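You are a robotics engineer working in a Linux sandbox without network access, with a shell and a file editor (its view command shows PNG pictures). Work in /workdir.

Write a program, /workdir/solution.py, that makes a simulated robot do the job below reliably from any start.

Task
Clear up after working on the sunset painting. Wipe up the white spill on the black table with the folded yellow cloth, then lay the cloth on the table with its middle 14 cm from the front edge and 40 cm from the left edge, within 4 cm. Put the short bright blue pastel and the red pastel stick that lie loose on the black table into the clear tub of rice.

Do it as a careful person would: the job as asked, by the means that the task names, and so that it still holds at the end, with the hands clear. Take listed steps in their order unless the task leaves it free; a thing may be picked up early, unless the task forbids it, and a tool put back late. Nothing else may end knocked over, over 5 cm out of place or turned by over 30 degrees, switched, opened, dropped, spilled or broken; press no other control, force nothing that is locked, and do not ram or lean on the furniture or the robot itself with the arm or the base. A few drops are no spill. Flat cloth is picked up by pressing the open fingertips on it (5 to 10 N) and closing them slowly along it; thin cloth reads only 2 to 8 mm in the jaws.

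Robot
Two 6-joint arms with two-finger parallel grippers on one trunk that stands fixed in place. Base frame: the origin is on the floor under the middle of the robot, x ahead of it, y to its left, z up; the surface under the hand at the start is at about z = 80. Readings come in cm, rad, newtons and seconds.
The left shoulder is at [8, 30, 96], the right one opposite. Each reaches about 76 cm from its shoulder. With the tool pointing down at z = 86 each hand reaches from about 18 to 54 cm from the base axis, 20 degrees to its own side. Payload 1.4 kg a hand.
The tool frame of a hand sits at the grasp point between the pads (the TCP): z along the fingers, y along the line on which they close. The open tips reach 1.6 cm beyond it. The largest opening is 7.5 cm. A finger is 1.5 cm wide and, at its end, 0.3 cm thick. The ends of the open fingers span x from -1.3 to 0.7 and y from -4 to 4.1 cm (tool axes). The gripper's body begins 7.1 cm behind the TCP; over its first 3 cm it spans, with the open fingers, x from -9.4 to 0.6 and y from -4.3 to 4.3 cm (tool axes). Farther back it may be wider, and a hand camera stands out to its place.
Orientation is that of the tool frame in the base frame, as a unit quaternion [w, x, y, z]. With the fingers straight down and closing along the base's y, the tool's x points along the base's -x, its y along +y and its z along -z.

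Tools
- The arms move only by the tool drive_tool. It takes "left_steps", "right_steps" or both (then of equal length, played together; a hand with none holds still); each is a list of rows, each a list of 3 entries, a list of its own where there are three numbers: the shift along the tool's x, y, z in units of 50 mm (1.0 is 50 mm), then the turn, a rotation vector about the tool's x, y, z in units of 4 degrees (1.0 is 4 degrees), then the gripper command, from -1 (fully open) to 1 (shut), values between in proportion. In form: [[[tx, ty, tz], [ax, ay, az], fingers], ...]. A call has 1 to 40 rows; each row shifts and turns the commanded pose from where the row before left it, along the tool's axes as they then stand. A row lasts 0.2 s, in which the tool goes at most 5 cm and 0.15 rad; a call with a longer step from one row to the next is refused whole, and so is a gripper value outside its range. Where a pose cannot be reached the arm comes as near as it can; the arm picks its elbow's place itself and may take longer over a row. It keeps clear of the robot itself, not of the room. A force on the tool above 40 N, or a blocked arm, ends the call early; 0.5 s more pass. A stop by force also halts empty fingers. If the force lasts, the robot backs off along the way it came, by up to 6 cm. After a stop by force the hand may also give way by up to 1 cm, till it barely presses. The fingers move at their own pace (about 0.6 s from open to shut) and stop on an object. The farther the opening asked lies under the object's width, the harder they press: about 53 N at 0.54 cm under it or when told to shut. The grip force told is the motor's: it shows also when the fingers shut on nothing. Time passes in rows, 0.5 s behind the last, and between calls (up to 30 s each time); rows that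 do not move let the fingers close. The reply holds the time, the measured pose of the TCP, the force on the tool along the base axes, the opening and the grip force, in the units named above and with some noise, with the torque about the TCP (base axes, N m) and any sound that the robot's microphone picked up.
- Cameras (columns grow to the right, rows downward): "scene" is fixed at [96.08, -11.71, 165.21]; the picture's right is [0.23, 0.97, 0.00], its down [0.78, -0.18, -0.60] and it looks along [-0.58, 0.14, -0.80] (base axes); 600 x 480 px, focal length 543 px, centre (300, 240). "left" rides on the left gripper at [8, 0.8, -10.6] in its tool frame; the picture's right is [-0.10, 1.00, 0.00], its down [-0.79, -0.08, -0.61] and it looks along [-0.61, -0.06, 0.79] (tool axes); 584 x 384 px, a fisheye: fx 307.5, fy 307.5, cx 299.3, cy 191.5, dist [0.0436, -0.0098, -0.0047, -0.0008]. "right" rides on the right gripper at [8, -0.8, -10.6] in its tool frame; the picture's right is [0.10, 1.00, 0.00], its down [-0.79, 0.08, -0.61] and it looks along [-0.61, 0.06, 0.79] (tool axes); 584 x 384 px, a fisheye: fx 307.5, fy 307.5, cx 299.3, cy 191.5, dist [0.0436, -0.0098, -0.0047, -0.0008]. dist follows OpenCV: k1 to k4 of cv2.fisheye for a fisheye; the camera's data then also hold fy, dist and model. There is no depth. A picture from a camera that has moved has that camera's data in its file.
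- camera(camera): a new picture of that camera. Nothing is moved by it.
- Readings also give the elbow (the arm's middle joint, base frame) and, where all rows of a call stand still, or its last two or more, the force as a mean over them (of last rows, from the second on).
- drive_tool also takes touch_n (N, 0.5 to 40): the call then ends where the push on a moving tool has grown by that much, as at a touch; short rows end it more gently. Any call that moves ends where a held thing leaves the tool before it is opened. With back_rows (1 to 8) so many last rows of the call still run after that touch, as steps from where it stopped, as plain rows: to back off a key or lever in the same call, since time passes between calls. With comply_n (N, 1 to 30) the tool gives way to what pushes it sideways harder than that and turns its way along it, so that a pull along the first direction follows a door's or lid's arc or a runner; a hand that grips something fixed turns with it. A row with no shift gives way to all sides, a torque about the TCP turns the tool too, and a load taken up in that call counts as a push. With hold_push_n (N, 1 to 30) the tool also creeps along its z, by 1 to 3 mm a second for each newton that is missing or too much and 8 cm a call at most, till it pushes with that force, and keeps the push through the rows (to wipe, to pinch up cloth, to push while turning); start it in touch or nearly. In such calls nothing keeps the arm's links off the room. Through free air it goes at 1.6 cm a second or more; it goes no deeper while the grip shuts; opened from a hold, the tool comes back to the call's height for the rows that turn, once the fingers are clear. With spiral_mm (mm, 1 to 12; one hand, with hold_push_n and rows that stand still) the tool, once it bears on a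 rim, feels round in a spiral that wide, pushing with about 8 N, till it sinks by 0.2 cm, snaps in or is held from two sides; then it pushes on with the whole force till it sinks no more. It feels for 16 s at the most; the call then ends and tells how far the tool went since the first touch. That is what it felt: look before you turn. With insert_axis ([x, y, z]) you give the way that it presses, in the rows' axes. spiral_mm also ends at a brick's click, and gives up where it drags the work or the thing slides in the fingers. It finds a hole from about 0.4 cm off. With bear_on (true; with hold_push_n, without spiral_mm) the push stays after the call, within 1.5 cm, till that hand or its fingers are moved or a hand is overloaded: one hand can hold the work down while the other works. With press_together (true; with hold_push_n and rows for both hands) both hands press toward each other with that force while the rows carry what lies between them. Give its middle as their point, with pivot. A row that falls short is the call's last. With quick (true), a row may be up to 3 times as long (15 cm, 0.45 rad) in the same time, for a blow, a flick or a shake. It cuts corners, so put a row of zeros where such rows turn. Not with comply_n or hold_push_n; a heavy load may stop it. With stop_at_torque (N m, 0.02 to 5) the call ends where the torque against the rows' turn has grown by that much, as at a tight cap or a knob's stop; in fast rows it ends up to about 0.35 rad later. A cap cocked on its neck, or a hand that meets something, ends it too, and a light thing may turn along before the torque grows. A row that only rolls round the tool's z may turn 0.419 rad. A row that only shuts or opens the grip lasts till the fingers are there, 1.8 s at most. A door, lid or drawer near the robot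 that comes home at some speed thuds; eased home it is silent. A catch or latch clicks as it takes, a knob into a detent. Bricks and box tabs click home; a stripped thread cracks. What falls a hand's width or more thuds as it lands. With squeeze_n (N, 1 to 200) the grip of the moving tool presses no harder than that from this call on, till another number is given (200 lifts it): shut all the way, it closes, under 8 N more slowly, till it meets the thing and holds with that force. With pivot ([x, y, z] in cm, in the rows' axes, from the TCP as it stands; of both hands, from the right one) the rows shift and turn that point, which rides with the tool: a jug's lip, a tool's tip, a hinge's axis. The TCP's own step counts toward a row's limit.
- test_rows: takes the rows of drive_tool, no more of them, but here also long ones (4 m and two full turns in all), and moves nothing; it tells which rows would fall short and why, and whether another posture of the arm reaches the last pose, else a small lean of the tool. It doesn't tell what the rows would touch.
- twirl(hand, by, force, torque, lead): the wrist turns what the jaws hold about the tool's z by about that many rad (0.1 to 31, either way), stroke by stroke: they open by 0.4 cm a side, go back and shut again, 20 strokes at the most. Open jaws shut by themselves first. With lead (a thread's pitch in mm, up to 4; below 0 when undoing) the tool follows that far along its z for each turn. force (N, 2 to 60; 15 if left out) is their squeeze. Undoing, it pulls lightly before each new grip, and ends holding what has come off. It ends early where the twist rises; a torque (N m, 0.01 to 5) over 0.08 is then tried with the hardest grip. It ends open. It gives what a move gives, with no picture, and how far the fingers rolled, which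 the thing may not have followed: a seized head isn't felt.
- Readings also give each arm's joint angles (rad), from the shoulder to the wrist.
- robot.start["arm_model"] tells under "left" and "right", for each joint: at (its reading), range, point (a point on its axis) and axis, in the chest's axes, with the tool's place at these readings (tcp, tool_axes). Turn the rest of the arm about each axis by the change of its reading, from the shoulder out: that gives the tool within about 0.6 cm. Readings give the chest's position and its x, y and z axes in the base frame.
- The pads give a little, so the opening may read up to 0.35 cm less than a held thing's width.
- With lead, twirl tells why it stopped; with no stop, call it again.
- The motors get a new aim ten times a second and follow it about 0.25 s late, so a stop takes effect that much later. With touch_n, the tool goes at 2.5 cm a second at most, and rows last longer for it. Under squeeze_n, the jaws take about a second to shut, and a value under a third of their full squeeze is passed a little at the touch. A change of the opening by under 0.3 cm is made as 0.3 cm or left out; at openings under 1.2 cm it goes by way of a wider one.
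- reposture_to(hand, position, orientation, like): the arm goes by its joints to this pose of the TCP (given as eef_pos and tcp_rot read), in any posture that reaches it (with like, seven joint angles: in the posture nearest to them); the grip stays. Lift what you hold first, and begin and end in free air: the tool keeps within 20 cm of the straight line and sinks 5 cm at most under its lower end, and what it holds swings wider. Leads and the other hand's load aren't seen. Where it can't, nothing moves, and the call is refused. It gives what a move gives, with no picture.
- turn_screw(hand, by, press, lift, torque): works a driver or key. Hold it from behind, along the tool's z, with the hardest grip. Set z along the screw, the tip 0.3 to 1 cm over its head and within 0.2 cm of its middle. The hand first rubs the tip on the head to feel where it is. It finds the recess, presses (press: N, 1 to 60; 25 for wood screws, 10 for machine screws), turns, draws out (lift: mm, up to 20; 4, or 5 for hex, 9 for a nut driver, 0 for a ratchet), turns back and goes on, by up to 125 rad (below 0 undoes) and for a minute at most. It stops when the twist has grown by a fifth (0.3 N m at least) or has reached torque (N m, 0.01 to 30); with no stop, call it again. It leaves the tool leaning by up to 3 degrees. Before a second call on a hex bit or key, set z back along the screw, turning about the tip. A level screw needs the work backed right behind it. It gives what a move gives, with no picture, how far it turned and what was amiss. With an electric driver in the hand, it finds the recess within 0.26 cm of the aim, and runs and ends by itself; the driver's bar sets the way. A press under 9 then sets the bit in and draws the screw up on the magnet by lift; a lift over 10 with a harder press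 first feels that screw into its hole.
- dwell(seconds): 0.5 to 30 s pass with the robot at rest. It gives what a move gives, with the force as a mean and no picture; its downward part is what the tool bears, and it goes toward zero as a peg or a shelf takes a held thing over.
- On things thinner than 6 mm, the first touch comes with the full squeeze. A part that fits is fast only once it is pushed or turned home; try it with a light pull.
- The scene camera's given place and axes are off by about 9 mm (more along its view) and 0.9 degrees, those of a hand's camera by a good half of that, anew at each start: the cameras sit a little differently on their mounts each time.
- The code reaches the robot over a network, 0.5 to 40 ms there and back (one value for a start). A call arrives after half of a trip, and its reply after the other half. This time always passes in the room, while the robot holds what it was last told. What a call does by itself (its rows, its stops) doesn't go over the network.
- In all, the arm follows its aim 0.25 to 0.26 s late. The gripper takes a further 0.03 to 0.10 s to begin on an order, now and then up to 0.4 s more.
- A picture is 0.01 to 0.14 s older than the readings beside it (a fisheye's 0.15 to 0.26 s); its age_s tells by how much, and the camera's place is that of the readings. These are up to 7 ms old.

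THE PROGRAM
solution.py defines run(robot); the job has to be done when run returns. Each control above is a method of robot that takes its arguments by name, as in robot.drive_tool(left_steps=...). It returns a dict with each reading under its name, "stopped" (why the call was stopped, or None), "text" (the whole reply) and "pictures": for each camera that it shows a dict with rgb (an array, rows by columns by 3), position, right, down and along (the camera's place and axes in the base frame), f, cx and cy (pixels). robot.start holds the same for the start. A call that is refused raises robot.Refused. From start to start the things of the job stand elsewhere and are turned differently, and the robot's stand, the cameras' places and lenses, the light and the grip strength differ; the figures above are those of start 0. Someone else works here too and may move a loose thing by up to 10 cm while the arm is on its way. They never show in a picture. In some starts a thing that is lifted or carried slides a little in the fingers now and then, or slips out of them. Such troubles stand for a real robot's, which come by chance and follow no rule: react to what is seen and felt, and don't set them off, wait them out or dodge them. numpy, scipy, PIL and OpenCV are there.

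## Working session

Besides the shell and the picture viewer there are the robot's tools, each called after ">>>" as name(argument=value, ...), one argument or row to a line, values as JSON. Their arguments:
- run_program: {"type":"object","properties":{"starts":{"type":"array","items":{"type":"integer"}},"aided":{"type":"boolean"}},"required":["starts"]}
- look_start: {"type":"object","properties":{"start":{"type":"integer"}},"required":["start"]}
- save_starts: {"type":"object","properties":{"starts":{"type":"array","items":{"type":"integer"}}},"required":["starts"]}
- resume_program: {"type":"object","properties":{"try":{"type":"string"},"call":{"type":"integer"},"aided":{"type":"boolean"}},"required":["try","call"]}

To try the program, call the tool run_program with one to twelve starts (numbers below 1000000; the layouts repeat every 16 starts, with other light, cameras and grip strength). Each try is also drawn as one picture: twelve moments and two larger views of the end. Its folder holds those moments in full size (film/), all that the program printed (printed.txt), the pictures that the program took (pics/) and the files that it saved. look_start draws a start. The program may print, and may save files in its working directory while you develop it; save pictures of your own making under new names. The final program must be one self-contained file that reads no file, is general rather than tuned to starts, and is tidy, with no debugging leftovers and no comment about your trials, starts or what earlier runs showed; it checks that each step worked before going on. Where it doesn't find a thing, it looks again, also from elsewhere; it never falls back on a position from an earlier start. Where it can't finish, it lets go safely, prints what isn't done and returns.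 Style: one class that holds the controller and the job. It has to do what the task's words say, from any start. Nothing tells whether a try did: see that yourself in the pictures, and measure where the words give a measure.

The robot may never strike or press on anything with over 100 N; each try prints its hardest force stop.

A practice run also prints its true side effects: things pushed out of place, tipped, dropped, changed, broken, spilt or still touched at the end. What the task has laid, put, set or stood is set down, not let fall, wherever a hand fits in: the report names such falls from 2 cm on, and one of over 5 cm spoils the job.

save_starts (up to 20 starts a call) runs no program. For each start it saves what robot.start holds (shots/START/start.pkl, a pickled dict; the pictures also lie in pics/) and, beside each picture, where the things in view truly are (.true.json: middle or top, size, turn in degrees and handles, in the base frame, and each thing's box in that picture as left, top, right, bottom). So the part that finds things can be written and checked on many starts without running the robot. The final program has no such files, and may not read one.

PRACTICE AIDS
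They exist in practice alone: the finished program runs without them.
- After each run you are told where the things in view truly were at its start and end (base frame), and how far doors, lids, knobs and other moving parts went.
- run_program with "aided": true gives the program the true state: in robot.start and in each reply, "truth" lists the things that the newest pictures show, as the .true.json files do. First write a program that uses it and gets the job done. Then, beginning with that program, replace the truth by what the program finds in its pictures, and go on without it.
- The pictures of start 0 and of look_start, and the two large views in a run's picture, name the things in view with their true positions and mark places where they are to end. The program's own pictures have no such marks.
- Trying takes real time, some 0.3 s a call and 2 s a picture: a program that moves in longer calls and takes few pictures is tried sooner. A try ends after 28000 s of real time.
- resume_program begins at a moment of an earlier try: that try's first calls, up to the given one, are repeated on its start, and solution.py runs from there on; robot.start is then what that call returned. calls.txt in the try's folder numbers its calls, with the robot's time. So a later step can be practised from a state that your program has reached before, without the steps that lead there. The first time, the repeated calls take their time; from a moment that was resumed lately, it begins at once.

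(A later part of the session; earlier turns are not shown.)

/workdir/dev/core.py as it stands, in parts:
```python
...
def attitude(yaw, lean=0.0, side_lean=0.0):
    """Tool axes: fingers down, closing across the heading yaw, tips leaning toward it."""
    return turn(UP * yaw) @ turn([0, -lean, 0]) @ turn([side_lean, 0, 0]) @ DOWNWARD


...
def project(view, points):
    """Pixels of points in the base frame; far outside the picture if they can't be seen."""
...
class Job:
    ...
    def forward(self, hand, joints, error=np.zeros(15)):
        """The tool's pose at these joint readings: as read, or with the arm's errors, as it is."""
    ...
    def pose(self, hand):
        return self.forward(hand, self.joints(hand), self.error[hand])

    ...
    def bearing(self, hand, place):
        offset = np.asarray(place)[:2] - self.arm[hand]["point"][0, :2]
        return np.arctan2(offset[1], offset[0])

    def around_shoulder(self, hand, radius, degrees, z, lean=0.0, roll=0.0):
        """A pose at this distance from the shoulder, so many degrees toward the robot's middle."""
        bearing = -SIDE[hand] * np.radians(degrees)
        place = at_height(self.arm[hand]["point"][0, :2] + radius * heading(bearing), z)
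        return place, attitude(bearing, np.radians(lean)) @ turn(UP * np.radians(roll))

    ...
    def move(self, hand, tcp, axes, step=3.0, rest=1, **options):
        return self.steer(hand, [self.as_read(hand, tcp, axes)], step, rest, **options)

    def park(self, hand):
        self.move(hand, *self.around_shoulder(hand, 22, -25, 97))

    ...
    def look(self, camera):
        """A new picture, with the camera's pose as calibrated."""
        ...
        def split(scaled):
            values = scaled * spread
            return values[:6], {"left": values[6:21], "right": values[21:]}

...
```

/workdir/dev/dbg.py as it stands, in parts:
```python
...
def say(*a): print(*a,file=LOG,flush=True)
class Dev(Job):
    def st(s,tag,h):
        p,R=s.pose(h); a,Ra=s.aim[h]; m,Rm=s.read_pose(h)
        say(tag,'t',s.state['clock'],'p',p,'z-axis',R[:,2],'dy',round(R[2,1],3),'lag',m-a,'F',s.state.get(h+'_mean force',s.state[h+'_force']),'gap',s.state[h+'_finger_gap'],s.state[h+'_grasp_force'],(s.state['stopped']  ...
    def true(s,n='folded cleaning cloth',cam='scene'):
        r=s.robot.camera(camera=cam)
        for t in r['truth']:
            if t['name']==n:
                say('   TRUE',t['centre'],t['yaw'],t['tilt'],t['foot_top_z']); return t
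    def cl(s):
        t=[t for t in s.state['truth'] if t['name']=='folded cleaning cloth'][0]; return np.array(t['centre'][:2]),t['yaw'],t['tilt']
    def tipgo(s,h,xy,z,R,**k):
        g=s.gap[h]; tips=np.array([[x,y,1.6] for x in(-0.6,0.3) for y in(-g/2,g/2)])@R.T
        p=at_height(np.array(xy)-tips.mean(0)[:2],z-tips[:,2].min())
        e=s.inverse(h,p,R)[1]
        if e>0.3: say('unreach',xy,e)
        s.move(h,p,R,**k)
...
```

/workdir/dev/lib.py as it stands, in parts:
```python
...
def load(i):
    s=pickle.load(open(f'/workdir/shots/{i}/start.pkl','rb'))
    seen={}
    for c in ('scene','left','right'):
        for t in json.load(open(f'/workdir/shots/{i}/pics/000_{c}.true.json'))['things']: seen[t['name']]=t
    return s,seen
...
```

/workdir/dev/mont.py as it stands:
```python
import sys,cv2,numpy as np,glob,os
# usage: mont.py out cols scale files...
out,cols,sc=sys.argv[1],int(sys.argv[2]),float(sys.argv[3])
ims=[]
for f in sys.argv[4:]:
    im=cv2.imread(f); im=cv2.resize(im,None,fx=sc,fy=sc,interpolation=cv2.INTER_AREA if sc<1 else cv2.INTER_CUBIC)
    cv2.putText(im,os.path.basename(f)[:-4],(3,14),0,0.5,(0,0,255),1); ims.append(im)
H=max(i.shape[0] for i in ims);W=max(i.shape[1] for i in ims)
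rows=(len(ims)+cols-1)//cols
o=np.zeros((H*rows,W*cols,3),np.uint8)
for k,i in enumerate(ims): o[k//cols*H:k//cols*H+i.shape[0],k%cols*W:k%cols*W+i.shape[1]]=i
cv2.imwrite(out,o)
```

>>> run_program(
  starts=[1,2,3,5,6,8,11,12],
  aided=true,
)

```text
start 1: the program ran to its end; ended at 43 s after 32 calls; force stops 0; side effects: cloth was laid on the spill, not wiped over it; picture: runs/013_start1/film.png
truly, at the start (base frame, cm): folded cleaning cloth middle [47.3, 31.0, 81.0], turned 33.0 degrees; work table top [76.5, 4.6, 80.0], turned -90.0 degrees; cobalt pastel middle [48.6, -9.6, 80.6], turned 125.0 degrees; rice tub middle [47.0, -34.0, 82.6], turned -15.0 degrees; scarlet pastel middle [56.5, -7.6, 80.6], turned 138.0 degrees; pink pastel middle [43.1, -32.5, 80.9], turned -20.0 degrees; lavender pastel middle [41.2, -35.0, 80.8], turned -6.0 degrees; yellow pastel middle [43.0, -34.6, 80.9], turned -54.0 degrees; mauve pastel middle [45.1, -29.5, 80.9], turned -62.0 degrees; pale green pastel middle [41.7, -36.0, 80.9], turned -3.0 degrees; terracotta pastel middle [40.4, -37.3, 80.9], turned -5.0 degrees; peach pastel middle [46.6, -28.3, 80.9], turned -52.0 degrees; orange pastel middle [46.0, -35.0, 80.9], turned -173.0 degrees; tangerine pastel middle [48.0, -30.0, 80.8], turned -52.0 degrees; brown pastel middle [44.3, -38.3, 81.1], turned -33.0 degrees; slate grey pastel middle [49.3, -33.1, 81.1], turned -8.0 degrees
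truly, at the end (base frame, cm): folded cleaning cloth middle [47.3, 31.0, 81.0], turned 33.0 degrees; work table top [76.5, 4.6, 80.0], turned -90.0 degrees; cobalt pastel middle [48.6, -9.6, 80.6], turned 125.0 degrees; rice tub middle [47.0, -34.0, 82.6], turned -15.0 degrees; scarlet pastel middle [56.5, -7.6, 80.6], turned 138.0 degrees; terracotta pastel middle [40.4, -37.3, 80.9], turned -5.0 degrees; yellow pastel middle [43.0, -34.6, 80.9], turned -54.0 degrees; brown pastel middle [44.3, -38.3, 81.1], turned -33.0 degrees; pink pastel middle [43.1, -32.5, 80.9], turned -20.0 degrees; orange pastel middle [46.0, -35.0, 80.9], turned -173.0 degrees; vermilion pastel middle [47.1, -37.0, 80.9], turned -35.0 degrees; mauve pastel middle [45.1, -29.5, 80.9], turned -62.0 degrees; peach pastel middle [46.6, -28.3, 80.9], turned -52.0 degrees; tangerine pastel middle [48.0, -30.0, 80.8], turned -52.0 degrees; slate grey pastel middle [49.3, -33.1, 81.1], turned -8.0 degrees; deep violet pastel middle [51.9, -37.7, 81.0], turned -125.0 degrees

start 2: the program ran to its end; ended at 42 s after 32 calls; force stops 0; side effects: cloth was laid on the spill, not wiped over it; picture: runs/013_start2/film.png
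truly, at the start (base frame, cm): folded cleaning cloth middle [46.9, 18.6, 81.0], turned 46.0 degrees; work table top [81.5, -0.4, 80.0], turned -90.0 degrees; cobalt pastel middle [47.8, -3.3, 80.6], turned 85.0 degrees; rice tub middle [48.4, -40.3, 82.6], turned 73.0 degrees; scarlet pastel middle [54.3, -15.2, 80.6], turned -29.0 degrees; indigo pastel middle [45.6, -35.3, 81.0], turned 23.0 degrees; navy pastel middle [48.4, -33.4, 80.9], turned 19.0 degrees; tangerine pastel middle [44.5, -39.2, 80.8], turned 36.0 degrees; peach pastel middle [42.7, -40.5, 80.9], turned 37.0 degrees; slate grey pastel middle [47.6, -38.0, 81.1], turned 81.0 degrees; aubergine pastel middle [49.9, -34.4, 80.9], turned 24.0 degrees; mauve pastel middle [43.8, -42.1, 80.9], turned 26.0 degrees; violet pastel middle [50.4, -37.5, 80.8], turned 27.0 degrees; black pastel middle [52.8, -33.2, 81.0], turned 23.0 degrees; deep violet pastel middle [52.3, -35.5, 81.0], turned -37.0 degrees; orange pastel middle [49.4, -41.3, 80.9], turned -85.0 degrees
truly, at the end (base frame, cm): folded cleaning cloth middle [46.9, 18.6, 81.0], turned 46.0 degrees; work table top [81.5, -0.4, 80.0], turned -90.0 degrees; cobalt pastel middle [47.8, -3.3, 80.6], turned 85.0 degrees; rice tub middle [48.4, -40.3, 82.6], turned 73.0 degrees; scarlet pastel middle [54.3, -15.2, 80.6], turned -29.0 degrees; peach pastel middle [42.7, -40.5, 80.9], turned 37.0 degrees; mauve pastel middle [43.8, -42.1, 80.9], turned 26.0 degrees; tangerine pastel middle [44.5, -39.2, 80.8], turned 36.0 degrees; indigo pastel middle [45.6, -35.3, 81.0], turned 23.0 degrees; slate grey pastel middle [47.6, -38.0, 81.1], turned 81.0 degrees; pink pastel middle [46.8, -44.2, 80.9], turned 68.0 degrees; navy pastel middle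 [48.4, -33.4, 80.9], turned 19.0 degrees; yellow pastel middle [48.9, -44.3, 80.9], turned 34.0 degrees; orange pastel middle [49.4, -41.3, 80.9], turned -85.0 degrees; aubergine pastel middle [49.9, -34.4, 80.9], turned 24.0 degrees; lavender pastel middle [49.2, -46.1, 80.8], turned 82.0 degrees

start 3: the program ran to its end; ended at 43 s after 32 calls; force stops 0; side effects: cloth was laid on the spill, not wiped over it; picture: runs/013_start3/film.png
truly, at the start (base frame, cm): folded cleaning cloth middle [44.6, 27.9, 81.0], turned -110.0 degrees; work table top [76.5, 9.6, 80.0], turned -90.0 degrees; cobalt pastel middle [49.3, -13.2, 80.6], turned 134.0 degrees; rice tub middle [48.6, -28.7, 82.6], turned -79.0 degrees; scarlet pastel middle [56.0, -10.5, 80.6], turned -100.0 degrees; brown pastel middle [43.5, -28.2, 81.1], turned -97.0 degrees; red pastel middle [45.1, -28.2, 80.9], turned -95.0 degrees; vermilion pastel middle [46.0, -30.1, 80.9], turned -99.0 degrees; terracotta pastel middle [42.8, -24.2, 80.9], turned -69.0 degrees; pale green pastel middle [44.5, -24.9, 80.9], turned -67.0 degrees; orange pastel middle [47.2, -28.2, 80.9], turned 123.0 degrees; yellow pastel middle [46.3, -25.4, 80.9], turned -118.0 degrees; lavender pastel middle [45.2, -23.9, 80.8], turned -70.0 degrees; violet pastel middle [48.1, -32.1, 80.8], turned -125.0 degrees; deep violet pastel middle [47.4, -34.8, 81.0], turned 171.0 degrees; pink pastel middle [48.2, -24.5, 80.9], turned -84.0 degrees
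truly, at the end (base frame, cm): folded cleaning cloth middle [44.6, 27.9, 81.0], turned -110.0 degrees; work table top [76.5, 9.6, 80.0], turned -90.0 degrees; cobalt pastel middle [49.3, -13.2, 80.6], turned 134.0 degrees; rice tub middle [48.6, -28.7, 82.6], turned -79.0 degrees; scarlet pastel middle [56.0, -10.5, 80.6], turned -100.0 degrees; brown pastel middle [43.5, -28.2, 81.1], turned -97.0 degrees; deep violet pastel middle [47.4, -34.8, 81.0], turned 171.0 degrees; vermilion pastel middle [46.0, -30.1, 80.9], turned -99.0 degrees; black pastel middle [48.0, -37.0, 81.0], turned -129.0 degrees; red pastel middle [45.1, -28.2, 80.9], turned -95.0 degrees; terracotta pastel middle [42.8, -24.2, 80.9], turned -69.0 degrees; pale green pastel middle [44.5, -24.9, 80.9], turned -67.0 degrees; violet pastel middle [48.1, -32.1, 80.8], turned -125.0 degrees; orange pastel middle [47.2, -28.2, 80.9], turned 123.0 degrees; aubergine pastel middle [50.0, -34.6, 80.9], turned -128.0 degrees; yellow pastel middle [46.3, -25.4, 80.9], turned -118.0 degrees

start 5: the program ran to its end; ended at 42 s after 32 calls; force stops 0; side effects: cloth was laid on the spill, not wiped over it; picture: runs/013_start5/film.png
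truly, at the start (base frame, cm): folded cleaning cloth middle [48.1, 36.8, 81.0], turned 100.0 degrees; work table top [81.5, 9.6, 80.0], turned -90.0 degrees; cobalt pastel middle [49.2, -2.6, 80.6], turned 105.0 degrees; rice tub middle [46.9, -25.7, 82.6], turned -163.0 degrees; scarlet pastel middle [54.0, -11.3, 80.6], turned -23.0 degrees; navy pastel middle [41.2, -29.6, 80.9], turned 144.0 degrees; aubergine pastel middle [41.2, -27.7, 80.9], turned 149.0 degrees; black pastel middle [38.6, -26.0, 81.0], turned 147.0 degrees; indigo pastel middle [44.3, -30.8, 81.0], turned 147.0 degrees; deep violet pastel middle [40.7, -25.2, 81.0], turned 87.0 degrees; slate grey pastel middle [45.4, -27.7, 81.1], turned -155.0 degrees; violet pastel middle [43.4, -25.6, 80.8], turned 152.0 degrees; vermilion pastel middle [45.2, -23.2, 80.9], turned 178.0 degrees; tangerine pastel middle [48.3, -29.6, 80.8], turned 161.0 degrees; orange pastel middle [47.2, -24.3, 80.9], turned 40.0 degrees; peach pastel middle [50.3, -30.3, 80.9], turned 161.0 degrees
truly, at the end (base frame, cm): folded cleaning cloth middle [48.1, 36.8, 81.0], turned 100.0 degrees; work table top [81.5, 9.6, 80.0], turned -90.0 degrees; cobalt pastel middle [49.2, -2.6, 80.6], turned 105.0 degrees; rice tub middle [46.9, -25.7, 82.6], turned -163.0 degrees; scarlet pastel middle [54.0, -11.3, 80.6], turned -23.0 degrees; navy pastel middle [41.2, -29.6, 80.9], turned 144.0 degrees; black pastel middle [38.6, -26.0, 81.0], turned 147.0 degrees; aubergine pastel middle [41.2, -27.7, 80.9], turned 149.0 degrees; indigo pastel middle [44.3, -30.8, 81.0], turned 147.0 degrees; deep violet pastel middle [40.7, -25.2, 81.0], turned 87.0 degrees; violet pastel middle [43.4, -25.6, 80.8], turned 152.0 degrees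; slate grey pastel middle [45.4, -27.7, 81.1], turned -155.0 degrees; vermilion pastel middle [45.2, -23.2, 80.9], turned 178.0 degrees; orange pastel middle [47.2, -24.3, 80.9], turned 40.0 degrees; peach pastel middle [50.3, -30.3, 80.9], turned 161.0 degrees; red pastel middle [47.0, -22.2, 80.9], turned -178.0 degrees

start 6: the program ran to its end; ended at 43 s after 32 calls; force stops 0; side effects: cloth was laid on the spill, not wiped over it; picture: runs/013_start6/film.png
truly, at the start (base frame, cm): folded cleaning cloth middle [48.5, 29.5, 81.0], turned -64.0 degrees; work table top [81.5, -0.4, 80.0], turned -90.0 degrees; cobalt pastel middle [39.5, -10.9, 80.6], turned -5.0 degrees; rice tub middle [52.6, -39.6, 82.6], turned 117.0 degrees; scarlet pastel middle [60.7, -24.2, 80.6], turned 172.0 degrees; navy pastel middle [47.8, -34.7, 80.9], turned 64.0 degrees; aubergine pastel middle [49.6, -34.3, 80.9], turned 68.0 degrees; indigo pastel middle [47.1, -37.9, 81.0], turned 67.0 degrees; black pastel middle [50.9, -31.4, 81.0], turned 67.0 degrees; deep violet pastel middle [52.0, -33.4, 81.0], turned 7.0 degrees; slate grey pastel middle [50.4, -38.5, 81.1], turned 125.0 degrees; violet pastel middle [52.1, -36.2, 80.8], turned 71.0 degrees; peach pastel middle [48.7, -43.7, 80.9], turned 81.0 degrees; vermilion pastel middle [54.7, -37.5, 80.9], turned 98.0 degrees; orange pastel middle [54.0, -39.7, 80.9], turned -40.0 degrees; mauve pastel middle [50.5, -44.0, 80.9], turned 70.0 degrees
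truly, at the end (base frame, cm): folded cleaning cloth middle [48.5, 29.5, 81.0], turned -64.0 degrees; work table top [81.5, -0.4, 80.0], turned -90.0 degrees; cobalt pastel middle [39.5, -10.9, 80.6], turned -5.0 degrees; rice tub middle [52.6, -39.6, 82.6], turned 117.0 degrees; scarlet pastel middle [60.7, -24.2, 80.6], turned 172.0 degrees; indigo pastel middle [47.1, -37.9, 81.0], turned 67.0 degrees; navy pastel middle [47.8, -34.7, 80.9], turned 64.0 degrees; peach pastel middle [48.7, -43.7, 80.9], turned 81.0 degrees; tangerine pastel middle [49.0, -41.6, 80.8], turned 81.0 degrees; aubergine pastel middle [49.6, -34.3, 80.9], turned 68.0 degrees; slate grey pastel middle [50.4, -38.5, 81.1], turned 125.0 degrees; mauve pastel middle [50.5, -44.0, 80.9], turned 70.0 degrees; black pastel middle [50.9, -31.4, 81.0], turned 67.0 degrees; violet pastel middle [52.1, -36.2, 80.8], turned 71.0 degrees; deep violet pastel middle [52.0, -33.4, 81.0], turned 7.0 degrees; orange pastel middle [54.0, -39.7, 80.9], turned -40.0 degrees

start 8: the program ran to its end; ended at 42 s after 32 calls; force stops 0; side effects: cloth was laid on the spill, not wiped over it; picture: runs/013_start8/film.png
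truly, at the start (base frame, cm): folded cleaning cloth middle [45.7, 21.6, 81.0], turned -64.0 degrees; work table top [76.5, -0.4, 80.0], turned -90.0 degrees; cobalt pastel middle [49.5, -26.4, 80.6], turned -106.0 degrees; rice tub middle [44.7, -45.7, 82.6], turned -67.0 degrees; scarlet pastel middle [51.3, -19.9, 80.6], turned -153.0 degrees; lavender pastel middle [40.3, -41.8, 80.8], turned -57.0 degrees; pink pastel middle [43.4, -41.7, 80.9], turned -72.0 degrees; terracotta pastel middle [38.0, -42.6, 80.9], turned -57.0 degrees; pale green pastel middle [39.8, -42.9, 80.9], turned -54.0 degrees; yellow pastel middle [41.8, -43.0, 80.9], turned -105.0 degrees; mauve pastel middle [47.1, -41.4, 80.9], turned -113.0 degrees; peach pastel middle [48.9, -41.8, 80.9], turned -103.0 degrees; red pastel middle [41.2, -46.0, 80.9], turned -82.0 degrees; orange pastel middle [43.3, -45.6, 80.9], turned 136.0 degrees; brown pastel middle [39.7, -46.4, 81.1], turned -84.0 degrees; tangerine pastel middle [48.4, -44.0, 80.8], turned -103.0 degrees
truly, at the end (base frame, cm): folded cleaning cloth middle [45.7, 21.6, 81.0], turned -64.0 degrees; work table top [76.5, -0.4, 80.0], turned -90.0 degrees; cobalt pastel middle [49.5, -26.4, 80.6], turned -106.0 degrees; rice tub middle [44.7, -45.7, 82.6], turned -67.0 degrees; scarlet pastel middle [51.3, -19.9, 80.6], turned -153.0 degrees; terracotta pastel middle [38.0, -42.6, 80.9], turned -57.0 degrees; pale green pastel middle [39.8, -42.9, 80.9], turned -54.0 degrees; lavender pastel middle [40.3, -41.8, 80.8], turned -57.0 degrees; brown pastel middle [39.7, -46.4, 81.1], turned -84.0 degrees; yellow pastel middle [41.8, -43.0, 80.9], turned -105.0 degrees; red pastel middle [41.2, -46.0, 80.9], turned -82.0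 degrees; pink pastel middle [43.4, -41.7, 80.9], turned -72.0 degrees; vermilion pastel middle [42.4, -47.6, 80.9], turned -86.0 degrees; orange pastel middle [43.3, -45.6, 80.9], turned 136.0 degrees; mauve pastel middle [47.1, -41.4, 80.9], turned -113.0 degrees; violet pastel middle [45.0, -49.2, 80.8], turned -112.0 degrees

start 11: the program ran to its end; ended at 42 s after 32 calls; force stops 0; side effects: cloth was laid on the spill, not wiped over it; picture: runs/013_start11/film.png
truly, at the start (base frame, cm): folded cleaning cloth middle [49.3, 19.6, 81.0], turned 100.0 degrees; work table top [81.5, 4.6, 80.0], turned -90.0 degrees; cobalt pastel middle [47.5, -11.3, 80.6], turned -20.0 degrees; rice tub middle [47.7, -31.1, 82.6], turned 23.0 degrees; scarlet pastel middle [53.4, -11.1, 80.6], turned -50.0 degrees; mauve pastel middle [43.4, -28.7, 80.9], turned -24.0 degrees; pink pastel middle [43.7, -32.4, 80.9], turned 17.0 degrees; peach pastel middle [43.9, -26.8, 80.9], turned -14.0 degrees; yellow pastel middle [44.9, -34.0, 80.9], turned -16.0 degrees; lavender pastel middle [43.7, -35.4, 80.8], turned 32.0 degrees; tangerine pastel middle [46.0, -27.4, 80.8], turned -14.0 degrees; pale green pastel middle [44.8, -35.9, 80.9], turned 35.0 degrees; orange pastel middle [47.5, -32.5, 80.9], turned -135.0 degrees; terracotta pastel middle [44.5, -37.7, 80.9], turned 32.0 degrees; slate grey pastel middle [49.0, -29.0, 81.1], turned 30.0 degrees; red pastel middle [47.9, -34.6, 80.9], turned 7.0 degrees
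truly, at the end (base frame, cm): folded cleaning cloth middle [49.3, 19.6, 81.0], turned 100.0 degrees; work table top [81.5, 4.6, 80.0], turned -90.0 degrees; cobalt pastel middle [47.5, -11.3, 80.6], turned -20.0 degrees; rice tub middle [47.7, -31.1, 82.6], turned 23.0 degrees; scarlet pastel middle [53.4, -11.1, 80.6], turned -50.0 degrees; lavender pastel middle [43.7, -35.4, 80.8], turned 32.0 degrees; terracotta pastel middle [44.5, -37.7, 80.9], turned 32.0 degrees; pink pastel middle [43.7, -32.4, 80.9], turned 17.0 degrees; pale green pastel middle [44.8, -35.9, 80.9], turned 35.0 degrees; yellow pastel middle [44.9, -34.0, 80.9], turned -16.0 degrees; mauve pastel middle [43.4, -28.7, 80.9], turned -24.0 degrees; peach pastel middle [43.9, -26.8, 80.9], turned -14.0 degrees; red pastel middle [47.9, -34.6, 80.9], turned 7.0 degrees; brown pastel middle [48.3, -36.2, 81.1], turned 5.0 degrees; orange pastel middle [47.5, -32.5, 80.9], turned -135.0 degrees; tangerine pastel middle [46.0, -27.4, 80.8], turned -14.0 degrees

start 12: the program ran to its end; ended at 42 s after 32 calls; force stops 0; side effects: cloth was laid on the spill, not wiped over it; picture: runs/013_start12/film.png
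truly, at the start (base frame, cm): folded cleaning cloth middle [49.4, 29.7, 81.0], turned -21.0 degrees; work table top [81.5, 4.6, 80.0], turned -90.0 degrees; cobalt pastel middle [41.4, -13.1, 80.6], turned 136.0 degrees; rice tub middle [47.8, -35.6, 82.6], turned -27.0 degrees; scarlet pastel middle [49.4, -11.8, 80.6], turned 128.0 degrees; pink pastel middle [44.2, -33.4, 80.9], turned -32.0 degrees; lavender pastel middle [42.0, -35.4, 80.8], turned -18.0 degrees; yellow pastel middle [43.8, -35.4, 80.9], turned -66.0 degrees; pale green pastel middle [42.2, -36.5, 80.9], turned -15.0 degrees; mauve pastel middle [46.9, -30.8, 80.9], turned -74.0 degrees; terracotta pastel middle [40.7, -37.5, 80.9], turned -17.0 degrees; peach pastel middle [48.6, -29.9, 80.9], turned -63.0 degrees; orange pastel middle [46.6, -36.4, 80.9], turned 175.0 degrees; red pastel middle [45.3, -38.1, 80.9], turned -43.0 degrees; tangerine pastel middle [49.5, -31.9, 80.8], turned -64.0 degrees; brown pastel middle [44.3, -39.3, 81.1], turned -45.0 degrees
truly, at the end (base frame, cm): folded cleaning cloth middle [49.4, 29.7, 81.0], turned -21.0 degrees; work table top [81.5, 4.6, 80.0], turned -90.0 degrees; cobalt pastel middle [41.4, -13.1, 80.6], turned 136.0 degrees; rice tub middle [47.8, -35.6, 82.6], turned -27.0 degrees; scarlet pastel middle [49.4, -11.8, 80.6], turned 128.0 degrees; terracotta pastel middle [40.7, -37.5, 80.9], turned -17.0 degrees; lavender pastel middle [42.0, -35.4, 80.8], turned -18.0 degrees; pale green pastel middle [42.2, -36.5, 80.9], turned -15.0 degrees; yellow pastel middle [43.8, -35.4, 80.9], turned -66.0 degrees; brown pastel middle [44.3, -39.3, 81.1], turned -45.0 degrees; pink pastel middle [44.2, -33.4, 80.9], turned -32.0 degrees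; red pastel middle [45.3, -38.1, 80.9], turned -43.0 degrees; orange pastel middle [46.6, -36.4, 80.9], turned 175.0 degrees; vermilion pastel middle [47.3, -38.5, 80.9], turned -46.0 degrees; mauve pastel middle [46.9, -30.8, 80.9], turned -74.0 degrees; peach pastel middle [48.6, -29.9, 80.9], turned -63.0 degrees
```

```bash
cd /workdir; for i in 1 2 3 5 6 8 11 12; do cat runs/013_start$i/log.txt; done
cat > dev/data.py <<'EOF'
import sys,pickle,glob,numpy as np,cv2
sys.path.insert(0,'/workdir/dev')
np.set_printoptions(precision=2, suppress=True, linewidth=200)
def sets():
    for f in sorted(glob.glob('/workdir/runs/013_start*/cal.pkl')+glob.glob('/workdir/runs/014_start*/cal.pkl'),key=lambda f:int(f.split('start')[1].split('/')[0])):
        d=pickle.load(open(f,'rb')); d['n']=int(f.split('start')[1].split('/')[0]); d['truth']={t['name']:t for t in d['start']['truth']}
        yield d
def show(im):  # map -> picture seen from the robot
    return np.ascontiguousarray(np.clip(im,0,255).astype(np.uint8)[::-1,::-1])
def save(ims,cols,path='/workdir/view/m.png',sc=1):
    ims=[np.dstack([i]*3) if i.ndim==2 else i for i in ims]
    while len(ims)%cols: ims.append(ims[0]*0)
    o=np.vstack([np.hstack(ims[k:k+cols]) for k in range(0,len(ims),cols)])
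    if sc!=1: o=cv2.resize(o,None,fx=sc,fy=sc,interpolation=cv2.INTER_AREA if sc<1 else cv2.INTER_NEAREST)
    cv2.imwrite(path,o[...,::-1])
EOF
python3 dev/mont.py view/m.png 4 0.75 runs/013_start6/pics/0{06,08,10,12,14,16,19,21,23,25,27,29}_*.png 2>/dev/null || ls runs/013_start6/pics/*.png
```

```text
[93, 99, 104, 86, 93, 87, 46, 82, 89, 64, 78, 97] 59.4330948577649 4.908887489
[77, 82, 80, 122, 97, 48, 33, 84, 115, 89, 89, 93] 52.98260866123036 4.95627555
[69, 101, 118, 99, 94, 82, 50, 60, 76, 62, 68, 66] 51.935540764949735 4.900158908
[31, 86, 108, 105, 131, 96, 36, 56, 71, 68, 70, 65] 37.75062234286941 4.734132729000001
[31, 66, 105, 134, 114, 63, 37, 88, 123, 105, 95, 88] 64.42472051231078 5.074157207000001
[54, 84, 78, 100, 61, 54, 60, 91, 102, 72, 81, 108] 55.110662072565646 4.851345849
[68, 80, 81, 112, 106, 43, 47, 75, 98, 73, 67, 65] 77.2204311515957 4.975266559
[64, 91, 99, 115, 117, 66, 43, 80, 101, 96, 75, 86] 62.20086578338943 4.889507049
runs/013_start6/pics/000_left.png
runs/013_start6/pics/000_right.png
runs/013_start6/pics/000_scene.png
runs/013_start6/pics/006_scene.png
runs/013_start6/pics/008_left.png
runs/013_start6/pics/010_left.png
runs/013_start6/pics/013_left.png
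runs/013_start6/pics/015_left.png
runs/013_start6/pics/017_left.png
runs/013_start6/pics/020_left.png
runs/013_start6/pics/024_right.png
runs/013_start6/pics/026_right.png
runs/013_start6/pics/029_right.png
runs/013_start6/pics/031_right.png
runs/013_start6/pics/033_right.png
runs/013_start6/pics/036_right.png
runs/013_start6/pics/038_scene.png
```

```bash
cd /workdir; python3 dev/mont.py view/m.png 4 0.75 $(ls runs/013_start6/pics/*.png | sed -n 5,16p)
```

```text
(no output)
```

View /workdir/view/m.png

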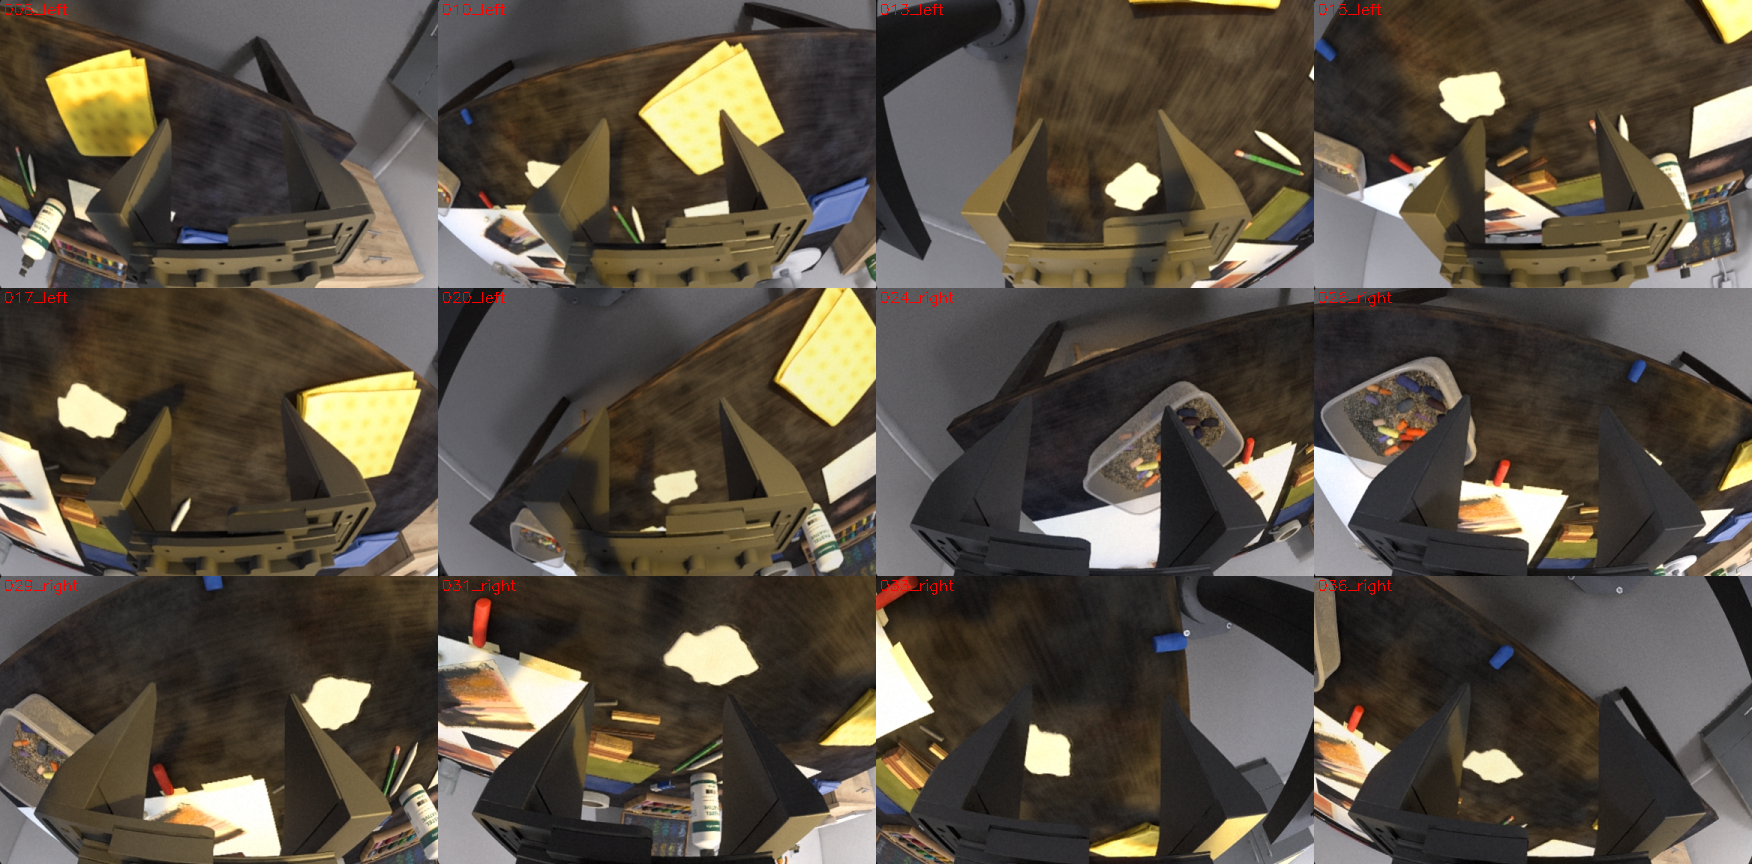

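```bash
cd /workdir; cat > dev/t1.py <<'EOF'
from data import *
from core import *
ims=[]
for d in list(sets())[:8:2]:
    class P: start=d['start']
    j=Job(P()); j.error=d['error']
    for k in (1,7):
        v=d['views'][k]; h=v['hand']
        tcp,axes=j.forward(h,v['joints'],j.error[h])
        im=v['rgb'].copy(); g=7.5
        for s in(-1,1):
            pts=np.array([[x,s*(g/2+y),z] for x,y,z in[(0.9,-0.5,2.1),(0.9,0.9,2.1),(-1.3,-0.5,2.1),(2.2,-0.5,-5),(2.2,3.2,-4.5),(-3,-0.5,-6),(-3,3.2,-7),(2,3.2,-7)]])
            px=project(v,tcp+pts@axes.T).astype(np.int32)
            cv2.polylines(im,[cv2.convexHull(px)],True,(255,0,0))
        pts=np.array([[2.2,y,z] for y in np.linspace(-6,6,7) for z in(-6.4,-9)])
        cv2.polylines(im,[cv2.convexHull(project(v,tcp+pts@axes.T).astype(np.int32))],True,(0,255,0))
        print(h,j.mount[h][0],j.error[h][12:15],v['f'],v['cx'],v['cy'])
        ims.append(np.clip(im*1.5,0,255).astype(np.uint8))
save(ims,4,sc=0.75)
EOF
cd dev; python3 t1.py
```

```text
left [  7.95   0.84 -10.66] [ 0.44  0.56 -0.2 ] 307.5 299.3 191.5
right [  8.04  -0.88 -10.58] [-0.02  0.47 -0.28] 307.5 299.3 191.5
left [  7.88   0.74 -10.7 ] [ 0.83 -0.19 -0.57] 307.5 299.3 191.5
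right [  7.96  -0.67 -10.57] [ 0.15  0.1  -0.95] 307.5 299.3 191.5
left [  8.03   0.78 -10.68] [ 0.22  0.18 -1.12] 307.5 299.3 191.5
right [  7.89  -0.9  -10.59] [-0.94  0.42  0.77] 307.5 299.3 191.5
left [  8.01   0.77 -10.69] [-0.18  0.21  0.2 ] 307.5 299.3 191.5
right [  7.9   -0.85 -10.57] [ 0.08  0.43 -0.83] 307.5 299.3 191.5
```

View /workdir/view/m.png

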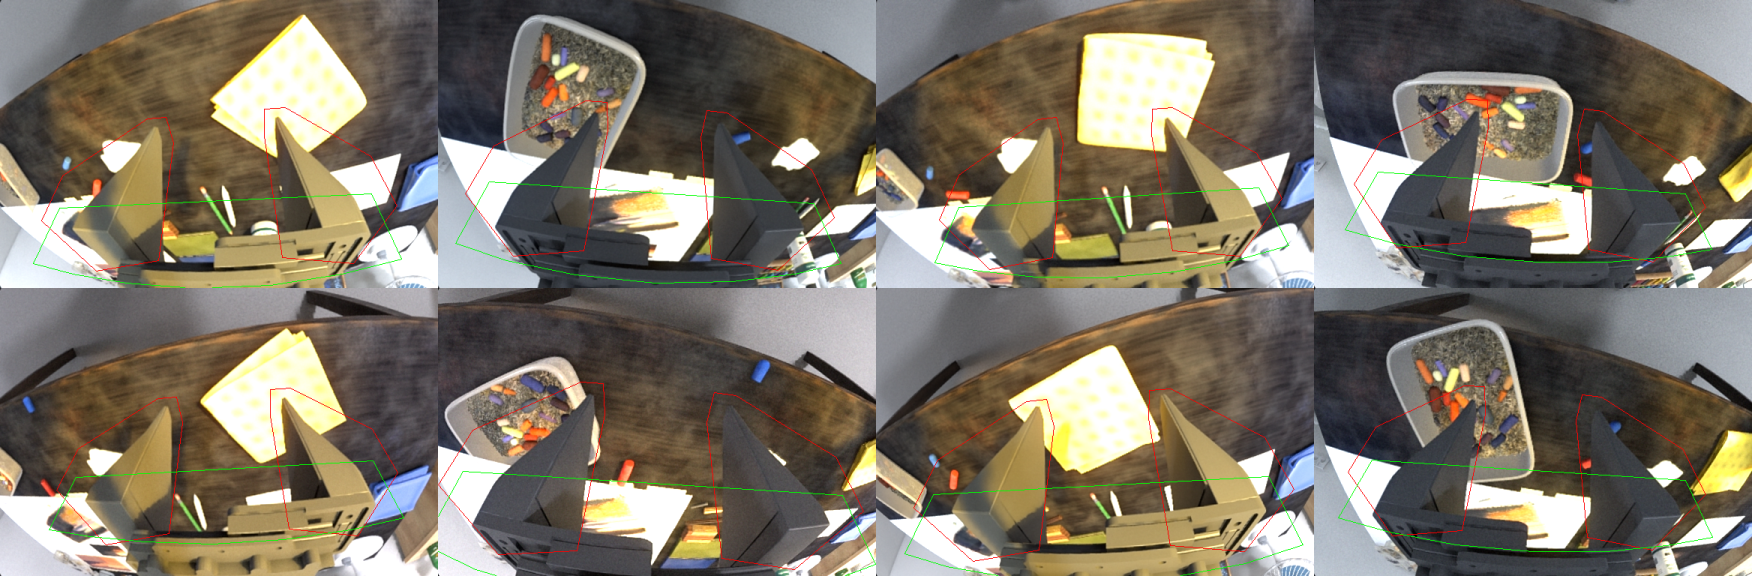

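```bash
cd /workdir; cat > dev/t2.py <<'EOF'
from data import *
from core import *
d=[d for d in sets() if d['n']==8][0]
class P: start=d['start']
j=Job(P()); j.error=d['error']
v=d['views'][1]; h=v['hand']
tcp,axes=j.forward(h,v['joints'],j.error[h])
ims=[]
X,Z=np.meshgrid(np.arange(-12,3,0.03),np.arange(-9,3,0.03))
for y in(-3.75,3.75):
    px=project(v,tcp+np.stack([X,X*0+y,Z],-1)@axes.T).astype(np.float32)
    im=np.clip(cv2.remap(v['rgb'],px[...,0],px[...,1],cv2.INTER_CUBIC)*1.8,0,255).astype(np.uint8)
    for x in range(-12,3): im[:,int((x+12)/0.03)]=(255,0,0) if x==0 else im[:,int((x+12)/0.03)]//2+60
    for z in range(-9,3): im[int((z+9)/0.03)]=(255,0,0) if z==0 else im[int((z+9)/0.03)]//2+60
    ims.append(im)
s=cv2.imread('/workdir/shots/5/pics/000_scene.png')[...,::-1]
ims.append(cv2.resize(np.clip(s[40:200,40:240]*1.5,0,255).astype(np.uint8),(500,400),interpolation=cv2.INTER_CUBIC))
s=cv2.imread('/workdir/shots/1/pics/000_scene.png')[...,::-1]
ims.append(cv2.resize(np.clip(s[230:370,425:600]*1.5,0,255).astype(np.uint8),(500,400),interpolation=cv2.INTER_CUBIC))
save(ims,2)
EOF
cd dev; python3 t2.py
```

```text
(no output)
```

View /workdir/view/m.png

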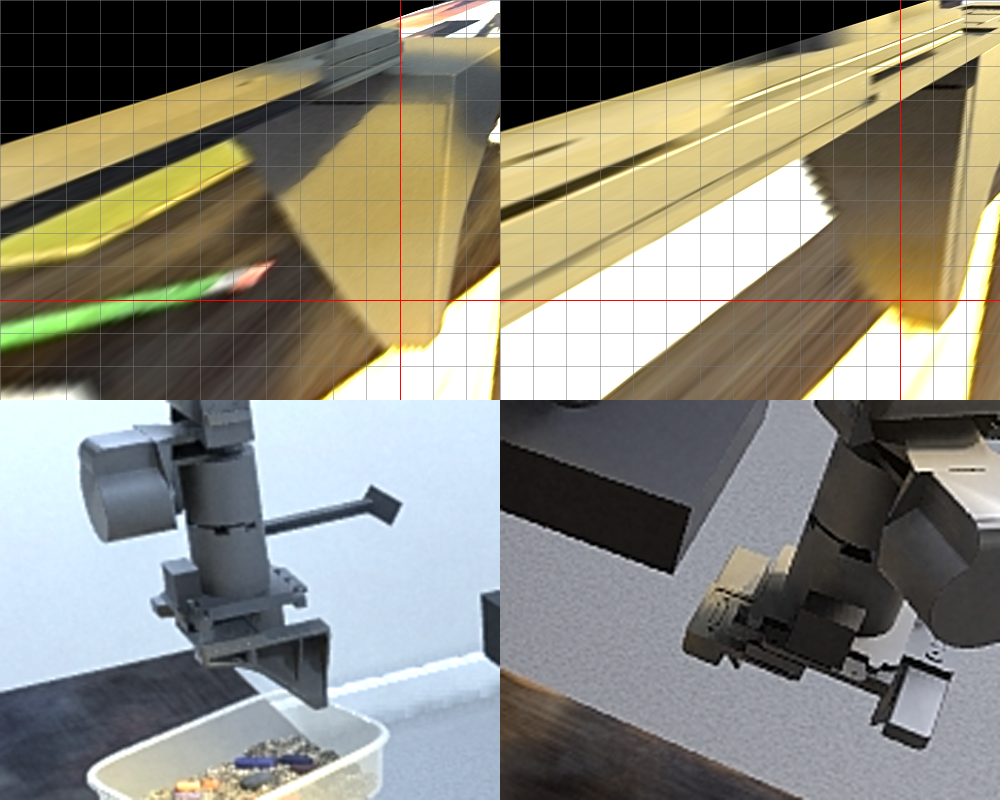

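```bash
cd /workdir; cat dev/core.py dev/dbg.py > solution.py; cat >> solution.py <<'EOF'
def run(robot):
    j=Dev(robot); h='left'
    scene,views,j.error,j.scene_error=pickle.load(open('/workdir/runs/006_start0/cal.pkl','rb'))
    j.move('right',j.pose('right')[0]+[-3,0,6],j.pose('right')[1]); j.park('right')
    j.gap[h]=0; j.true(); S=np.array([6,30.])
    def stroke(t,step=1.0):
        c=j.cl()[0]; v=np.array(t)-c; n=np.linalg.norm(v); d=v/n
        for L in np.arange(min(n,9),0,-0.5):
            ok=[a for a in sorted(np.arange(-5,5.1,0.5),key=lambda a:abs(a+L/2)) if a+L<=5.01 and max(np.linalg.norm(c+a*d-S),np.linalg.norm(c+(a+2*L)*d-S))<59]
            if ok: break
        a=ok[0]; p,q=c+a*d,c+(a+2*L)*d
        R=attitude(j.bearing(h,(p+q)/2),np.radians(28))
        j.tipgo(h,p,85,R); j.tipgo(h,p,80.5,R,step=1); j.st('press',h)
        j.tipgo(h,q,80.5,R,step=step,rest=2); j.st('slid',h)
        j.tipgo(h,q,86,R); j.move(h,*j.around_shoulder(h,36,15,96,10)); j.true()
        say('   planned',L,'a',a,'d',d,'got',j.cl()[0]-c,(j.cl()[0]-c)@d/L)
    def go(t):
        for k in range(8):
            if np.linalg.norm(j.cl()[0]-t)<1.2: break
            stroke(t)
    j.move(h,*j.around_shoulder(h,36,15,96,10)); j.look(h)
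    for k in range(2):
        go((53.3,5.5)); j.look(h); go((52.5,22)); j.move(h,*j.around_shoulder(h,48,27,92,15)); j.look(h); say('LOOK')
    j.robot.dwell(seconds=30); j.look(h)
EOF
```

```text
(no output)
```

>>> run_program(
  starts=[0],
  aided=true,
)

```text
start 0: the program ran to its end; ended at 178 s after 91 calls; force stops 0; side effects: none; picture: runs/014_start0/film.png
truly, at the start (base frame, cm): folded cleaning cloth middle [48.8, 29.3, 81.0], turned -176.0 degrees; work table top [81.5, 4.6, 80.0], turned -90.0 degrees; cobalt pastel middle [40.7, -12.4, 80.6], turned -100.0 degrees; rice tub middle [47.4, -30.0, 82.6], turned -21.0 degrees; scarlet pastel middle [53.5, -11.7, 80.6], turned 172.0 degrees; lavender pastel middle [41.6, -30.3, 80.8], turned -12.0 degrees; terracotta pastel middle [40.5, -32.6, 80.9], turned -12.0 degrees; pale green pastel middle [42.0, -31.4, 80.9], turned -9.0 degrees; yellow pastel middle [43.4, -30.2, 80.9], turned -60.0 degrees; pink pastel middle [43.6, -28.1, 80.9], turned -27.0 degrees; brown pastel middle [44.3, -34.0, 81.1], turned -39.0 degrees; red pastel middle [45.1, -32.7, 80.9], turned -37.0 degrees; orange pastel middle [46.3, -30.9, 80.9], turned -179.0 degrees; vermilion pastel middle [47.2, -33.0, 80.9], turned -41.0 degrees; mauve pastel middle [46.0, -25.3, 80.9], turned -68.0 degrees; slate grey pastel middle [49.8, -29.4, 81.1], turned -14.0 degrees
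truly, at the end (base frame, cm): folded cleaning cloth middle [53.3, 21.5, 81.0], turned -177.0 degrees; work table top [81.5, 4.6, 80.0], turned -90.0 degrees; cobalt pastel middle [40.7, -12.4, 80.6], turned -100.0 degrees; rice tub middle [47.4, -30.0, 82.6], turned -21.0 degrees; scarlet pastel middle [53.5, -11.7, 80.6], turned 172.0 degrees; terracotta pastel middle [40.5, -32.6, 80.9], turned -12.0 degrees; pale green pastel middle [42.0, -31.4, 80.9], turned -9.0 degrees; lavender pastel middle [41.6, -30.3, 80.8], turned -12.0 degrees; oak moulding sample middle [68.0, 0.5, 80.5], turned 108.0 degrees; brown pastel middle [44.3, -34.0, 81.1], turned -39.0 degrees; yellow pastel middle [43.4, -30.2, 80.9], turned -60.0 degrees; graphite stick middle [67.1, -4.1, 80.3], turned 122.0 degrees; red pastel middle [45.1, -32.7, 80.9], turned -37.0 degrees; pink pastel middle [43.6, -28.1, 80.9], turned -27.0 degrees; orange pastel middle [46.3, -30.9, 80.9], turned -179.0 degrees; vermilion pastel middle [47.2, -33.0, 80.9], turned -41.0 degrees
```

```bash
cd /workdir; mv runs/014_start0 runs/x014_start0; cut -c1-130 runs/x014_start0/log.txt | grep -v '^press' | sed 's/z-axis.*lag/lag/'; python3 dev/mont.py view/m.png 3 1 $(ls runs/x014_start0/pics/*left.png | tail -6)
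```

```text
   TRUE [48.8, 29.3, 81.0] -176.0 0 [79.9, 82.1]
slid t 13.2 p [51.68 17.09 83.67] lag [1.19 0.98 1.73] F [-4.14, 4.25, 4.2] gap 0.0 38.4 
   TRUE [52.5, 14.2, 81.0] 177.0 0 [79.9, 82.1]
   planned 9.0 a -4.5 d [ 0.19 -0.98] got [  3.7 -15.1] 1.7249465499286674
slid t 24.3 p [53.68  2.4  83.59] lag [0.74 0.8  1.56] F [-6.05, 5.45, 2.74] gap 0.0 37.8 
   TRUE [54.1, 7.6, 81.0] 172.0 0 [79.9, 82.1]
   planned 8.736704184073076 a -4.5 d [ 0.09 -1.  ] got [ 1.6 -6.6] 0.7690292152495741
slid t 33.8 p [52.66  5.27 83.54] lag [0.58 0.61 1.58] F [-5.05, 3.95, 3.32] gap 0.0 38.4 
   TRUE [53.9, 6.6, 81.0] 172.0 0 [79.9, 82.1]
   planned 2.2472205054244245 a -1.0 d [-0.36 -0.93] got [-0.2 -1. ] 0.44752475247524753
slid t 42.7 p [52.98  5.84 83.64] lag [0.8  0.63 1.6 ] F [0.12, 1.55, 4.3] gap 0.0 38.5 
   TRUE [53.8, 6.2, 81.0] 171.0 0 [79.9, 82.1]
   planned 1.2529964086141672 a -0.5 d [-0.48 -0.88] got [-0.1 -0.4] 0.3184713375796178
slid t 55.2 p [53.37 18.09 83.65] lag [ 1.45 -1.97  1.76] F [4.64, -3.91, 3.01] gap 0.0 38.4 
   TRUE [53.9, 14.4, 81.0] 176.0 0 [79.9, 82.1]
   planned 9.0 a -4.5 d [-0.08  1.  ] got [0.1 8.2] 0.907131558696887
slid t 66.3 p [52.74 24.34 83.73] lag [ 1.67 -1.56  1.78] F [4.58, -2.75, 3.33] gap 0.0 38.4 
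   TRUE [53.3, 21.6, 81.0] -178.0 0 [79.9, 82.1]
   planned 7.7278716345446625 a -4.0 d [-0.18  0.98] got [-0.6  7.2] 0.9303415941058274
LOOK
slid t 79.7 p [53.34  9.19 83.59] lag [0.83 0.92 1.6 ] F [-5.44, 4.94, 3.09] gap 0.0 37.8 
   TRUE [54.1, 14.4, 81.0] 178.0 0 [79.9, 82.1]
   planned 9.0 a -4.5 d [ 0. -1.] got [ 0.8 -7.2] 0.8000000000000002
slid t 91.4 p [52.91  2.15 83.54] lag [0.82 0.79 1.59] F [-5.89, 5.85, 2.08] gap 0.0 37.9 
   TRUE [54.5, 9.0, 81.0] 176.0 0 [79.9, 82.1]
   planned 8.935882720806044 a -4.5 d [-0.09 -1.  ] got [ 0.4 -5.4] 0.5978710081402628
slid t 101.5 p [52.84  4.84 83.64] lag [0.79 0.64 1.61] F [-6.18, 5.74, 2.37] gap 0.0 38.0 
   TRUE [54.2, 7.2, 81.0] 175.0 0 [79.9, 82.1]
   planned 3.700000000000001 a -2.0 d [-0.32 -0.95] got [-0.3 -1.8] 0.486486486486486
slid t 110.7 p [52.98  5.67 83.62] lag [0.83 0.63 1.61] F [2.01, 1.2, 3.77] gap 0.0 38.3 
   TRUE [54.0, 6.6, 81.0] 175.0 0 [79.9, 82.1]
   planned 1.9235384061671372 a -1.0 d [-0.47 -0.88] got [-0.2 -0.6] 0.3243243243243247
slid t 119.6 p [53.25  6.18 83.59] lag [1.13 0.97 1.64] F [3.87, 0.4, 4.31] gap 0.0 38.7 
   TRUE [53.9, 6.0, 81.0] 175.0 0 [79.9, 82.1]
   planned 1.303840481040531 a -0.5 d [-0.54 -0.84] got [-0.1 -0.6] 0.4294117647058818
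slid t 132.1 p [53.31 18.14 83.67] lag [ 1.34 -1.67  1.73] F [5.2, -3.77, 2.92] gap 0.0 38.4 
   TRUE [53.8, 15.0, 81.0] 179.0 0 [79.9, 82.1]
   planned 9.0 a -4.5 d [-0.09  1.  ] got [-0.1  9. ] 0.997162239165901
slid t 142.8 p [52.69 24.28 83.74] lag [ 1.61 -1.49  1.8 ] F [1.82, -2.41, 2.32] gap 0.0 38.5
   TRUE [53.3, 21.5, 81.0] -177.0 0 [79.9, 82.1]
   planned 7.119691004531025 a -3.5 d [-0.18  0.98] got [-0.5  6.5] 0.9104359834286841
LOOK
```

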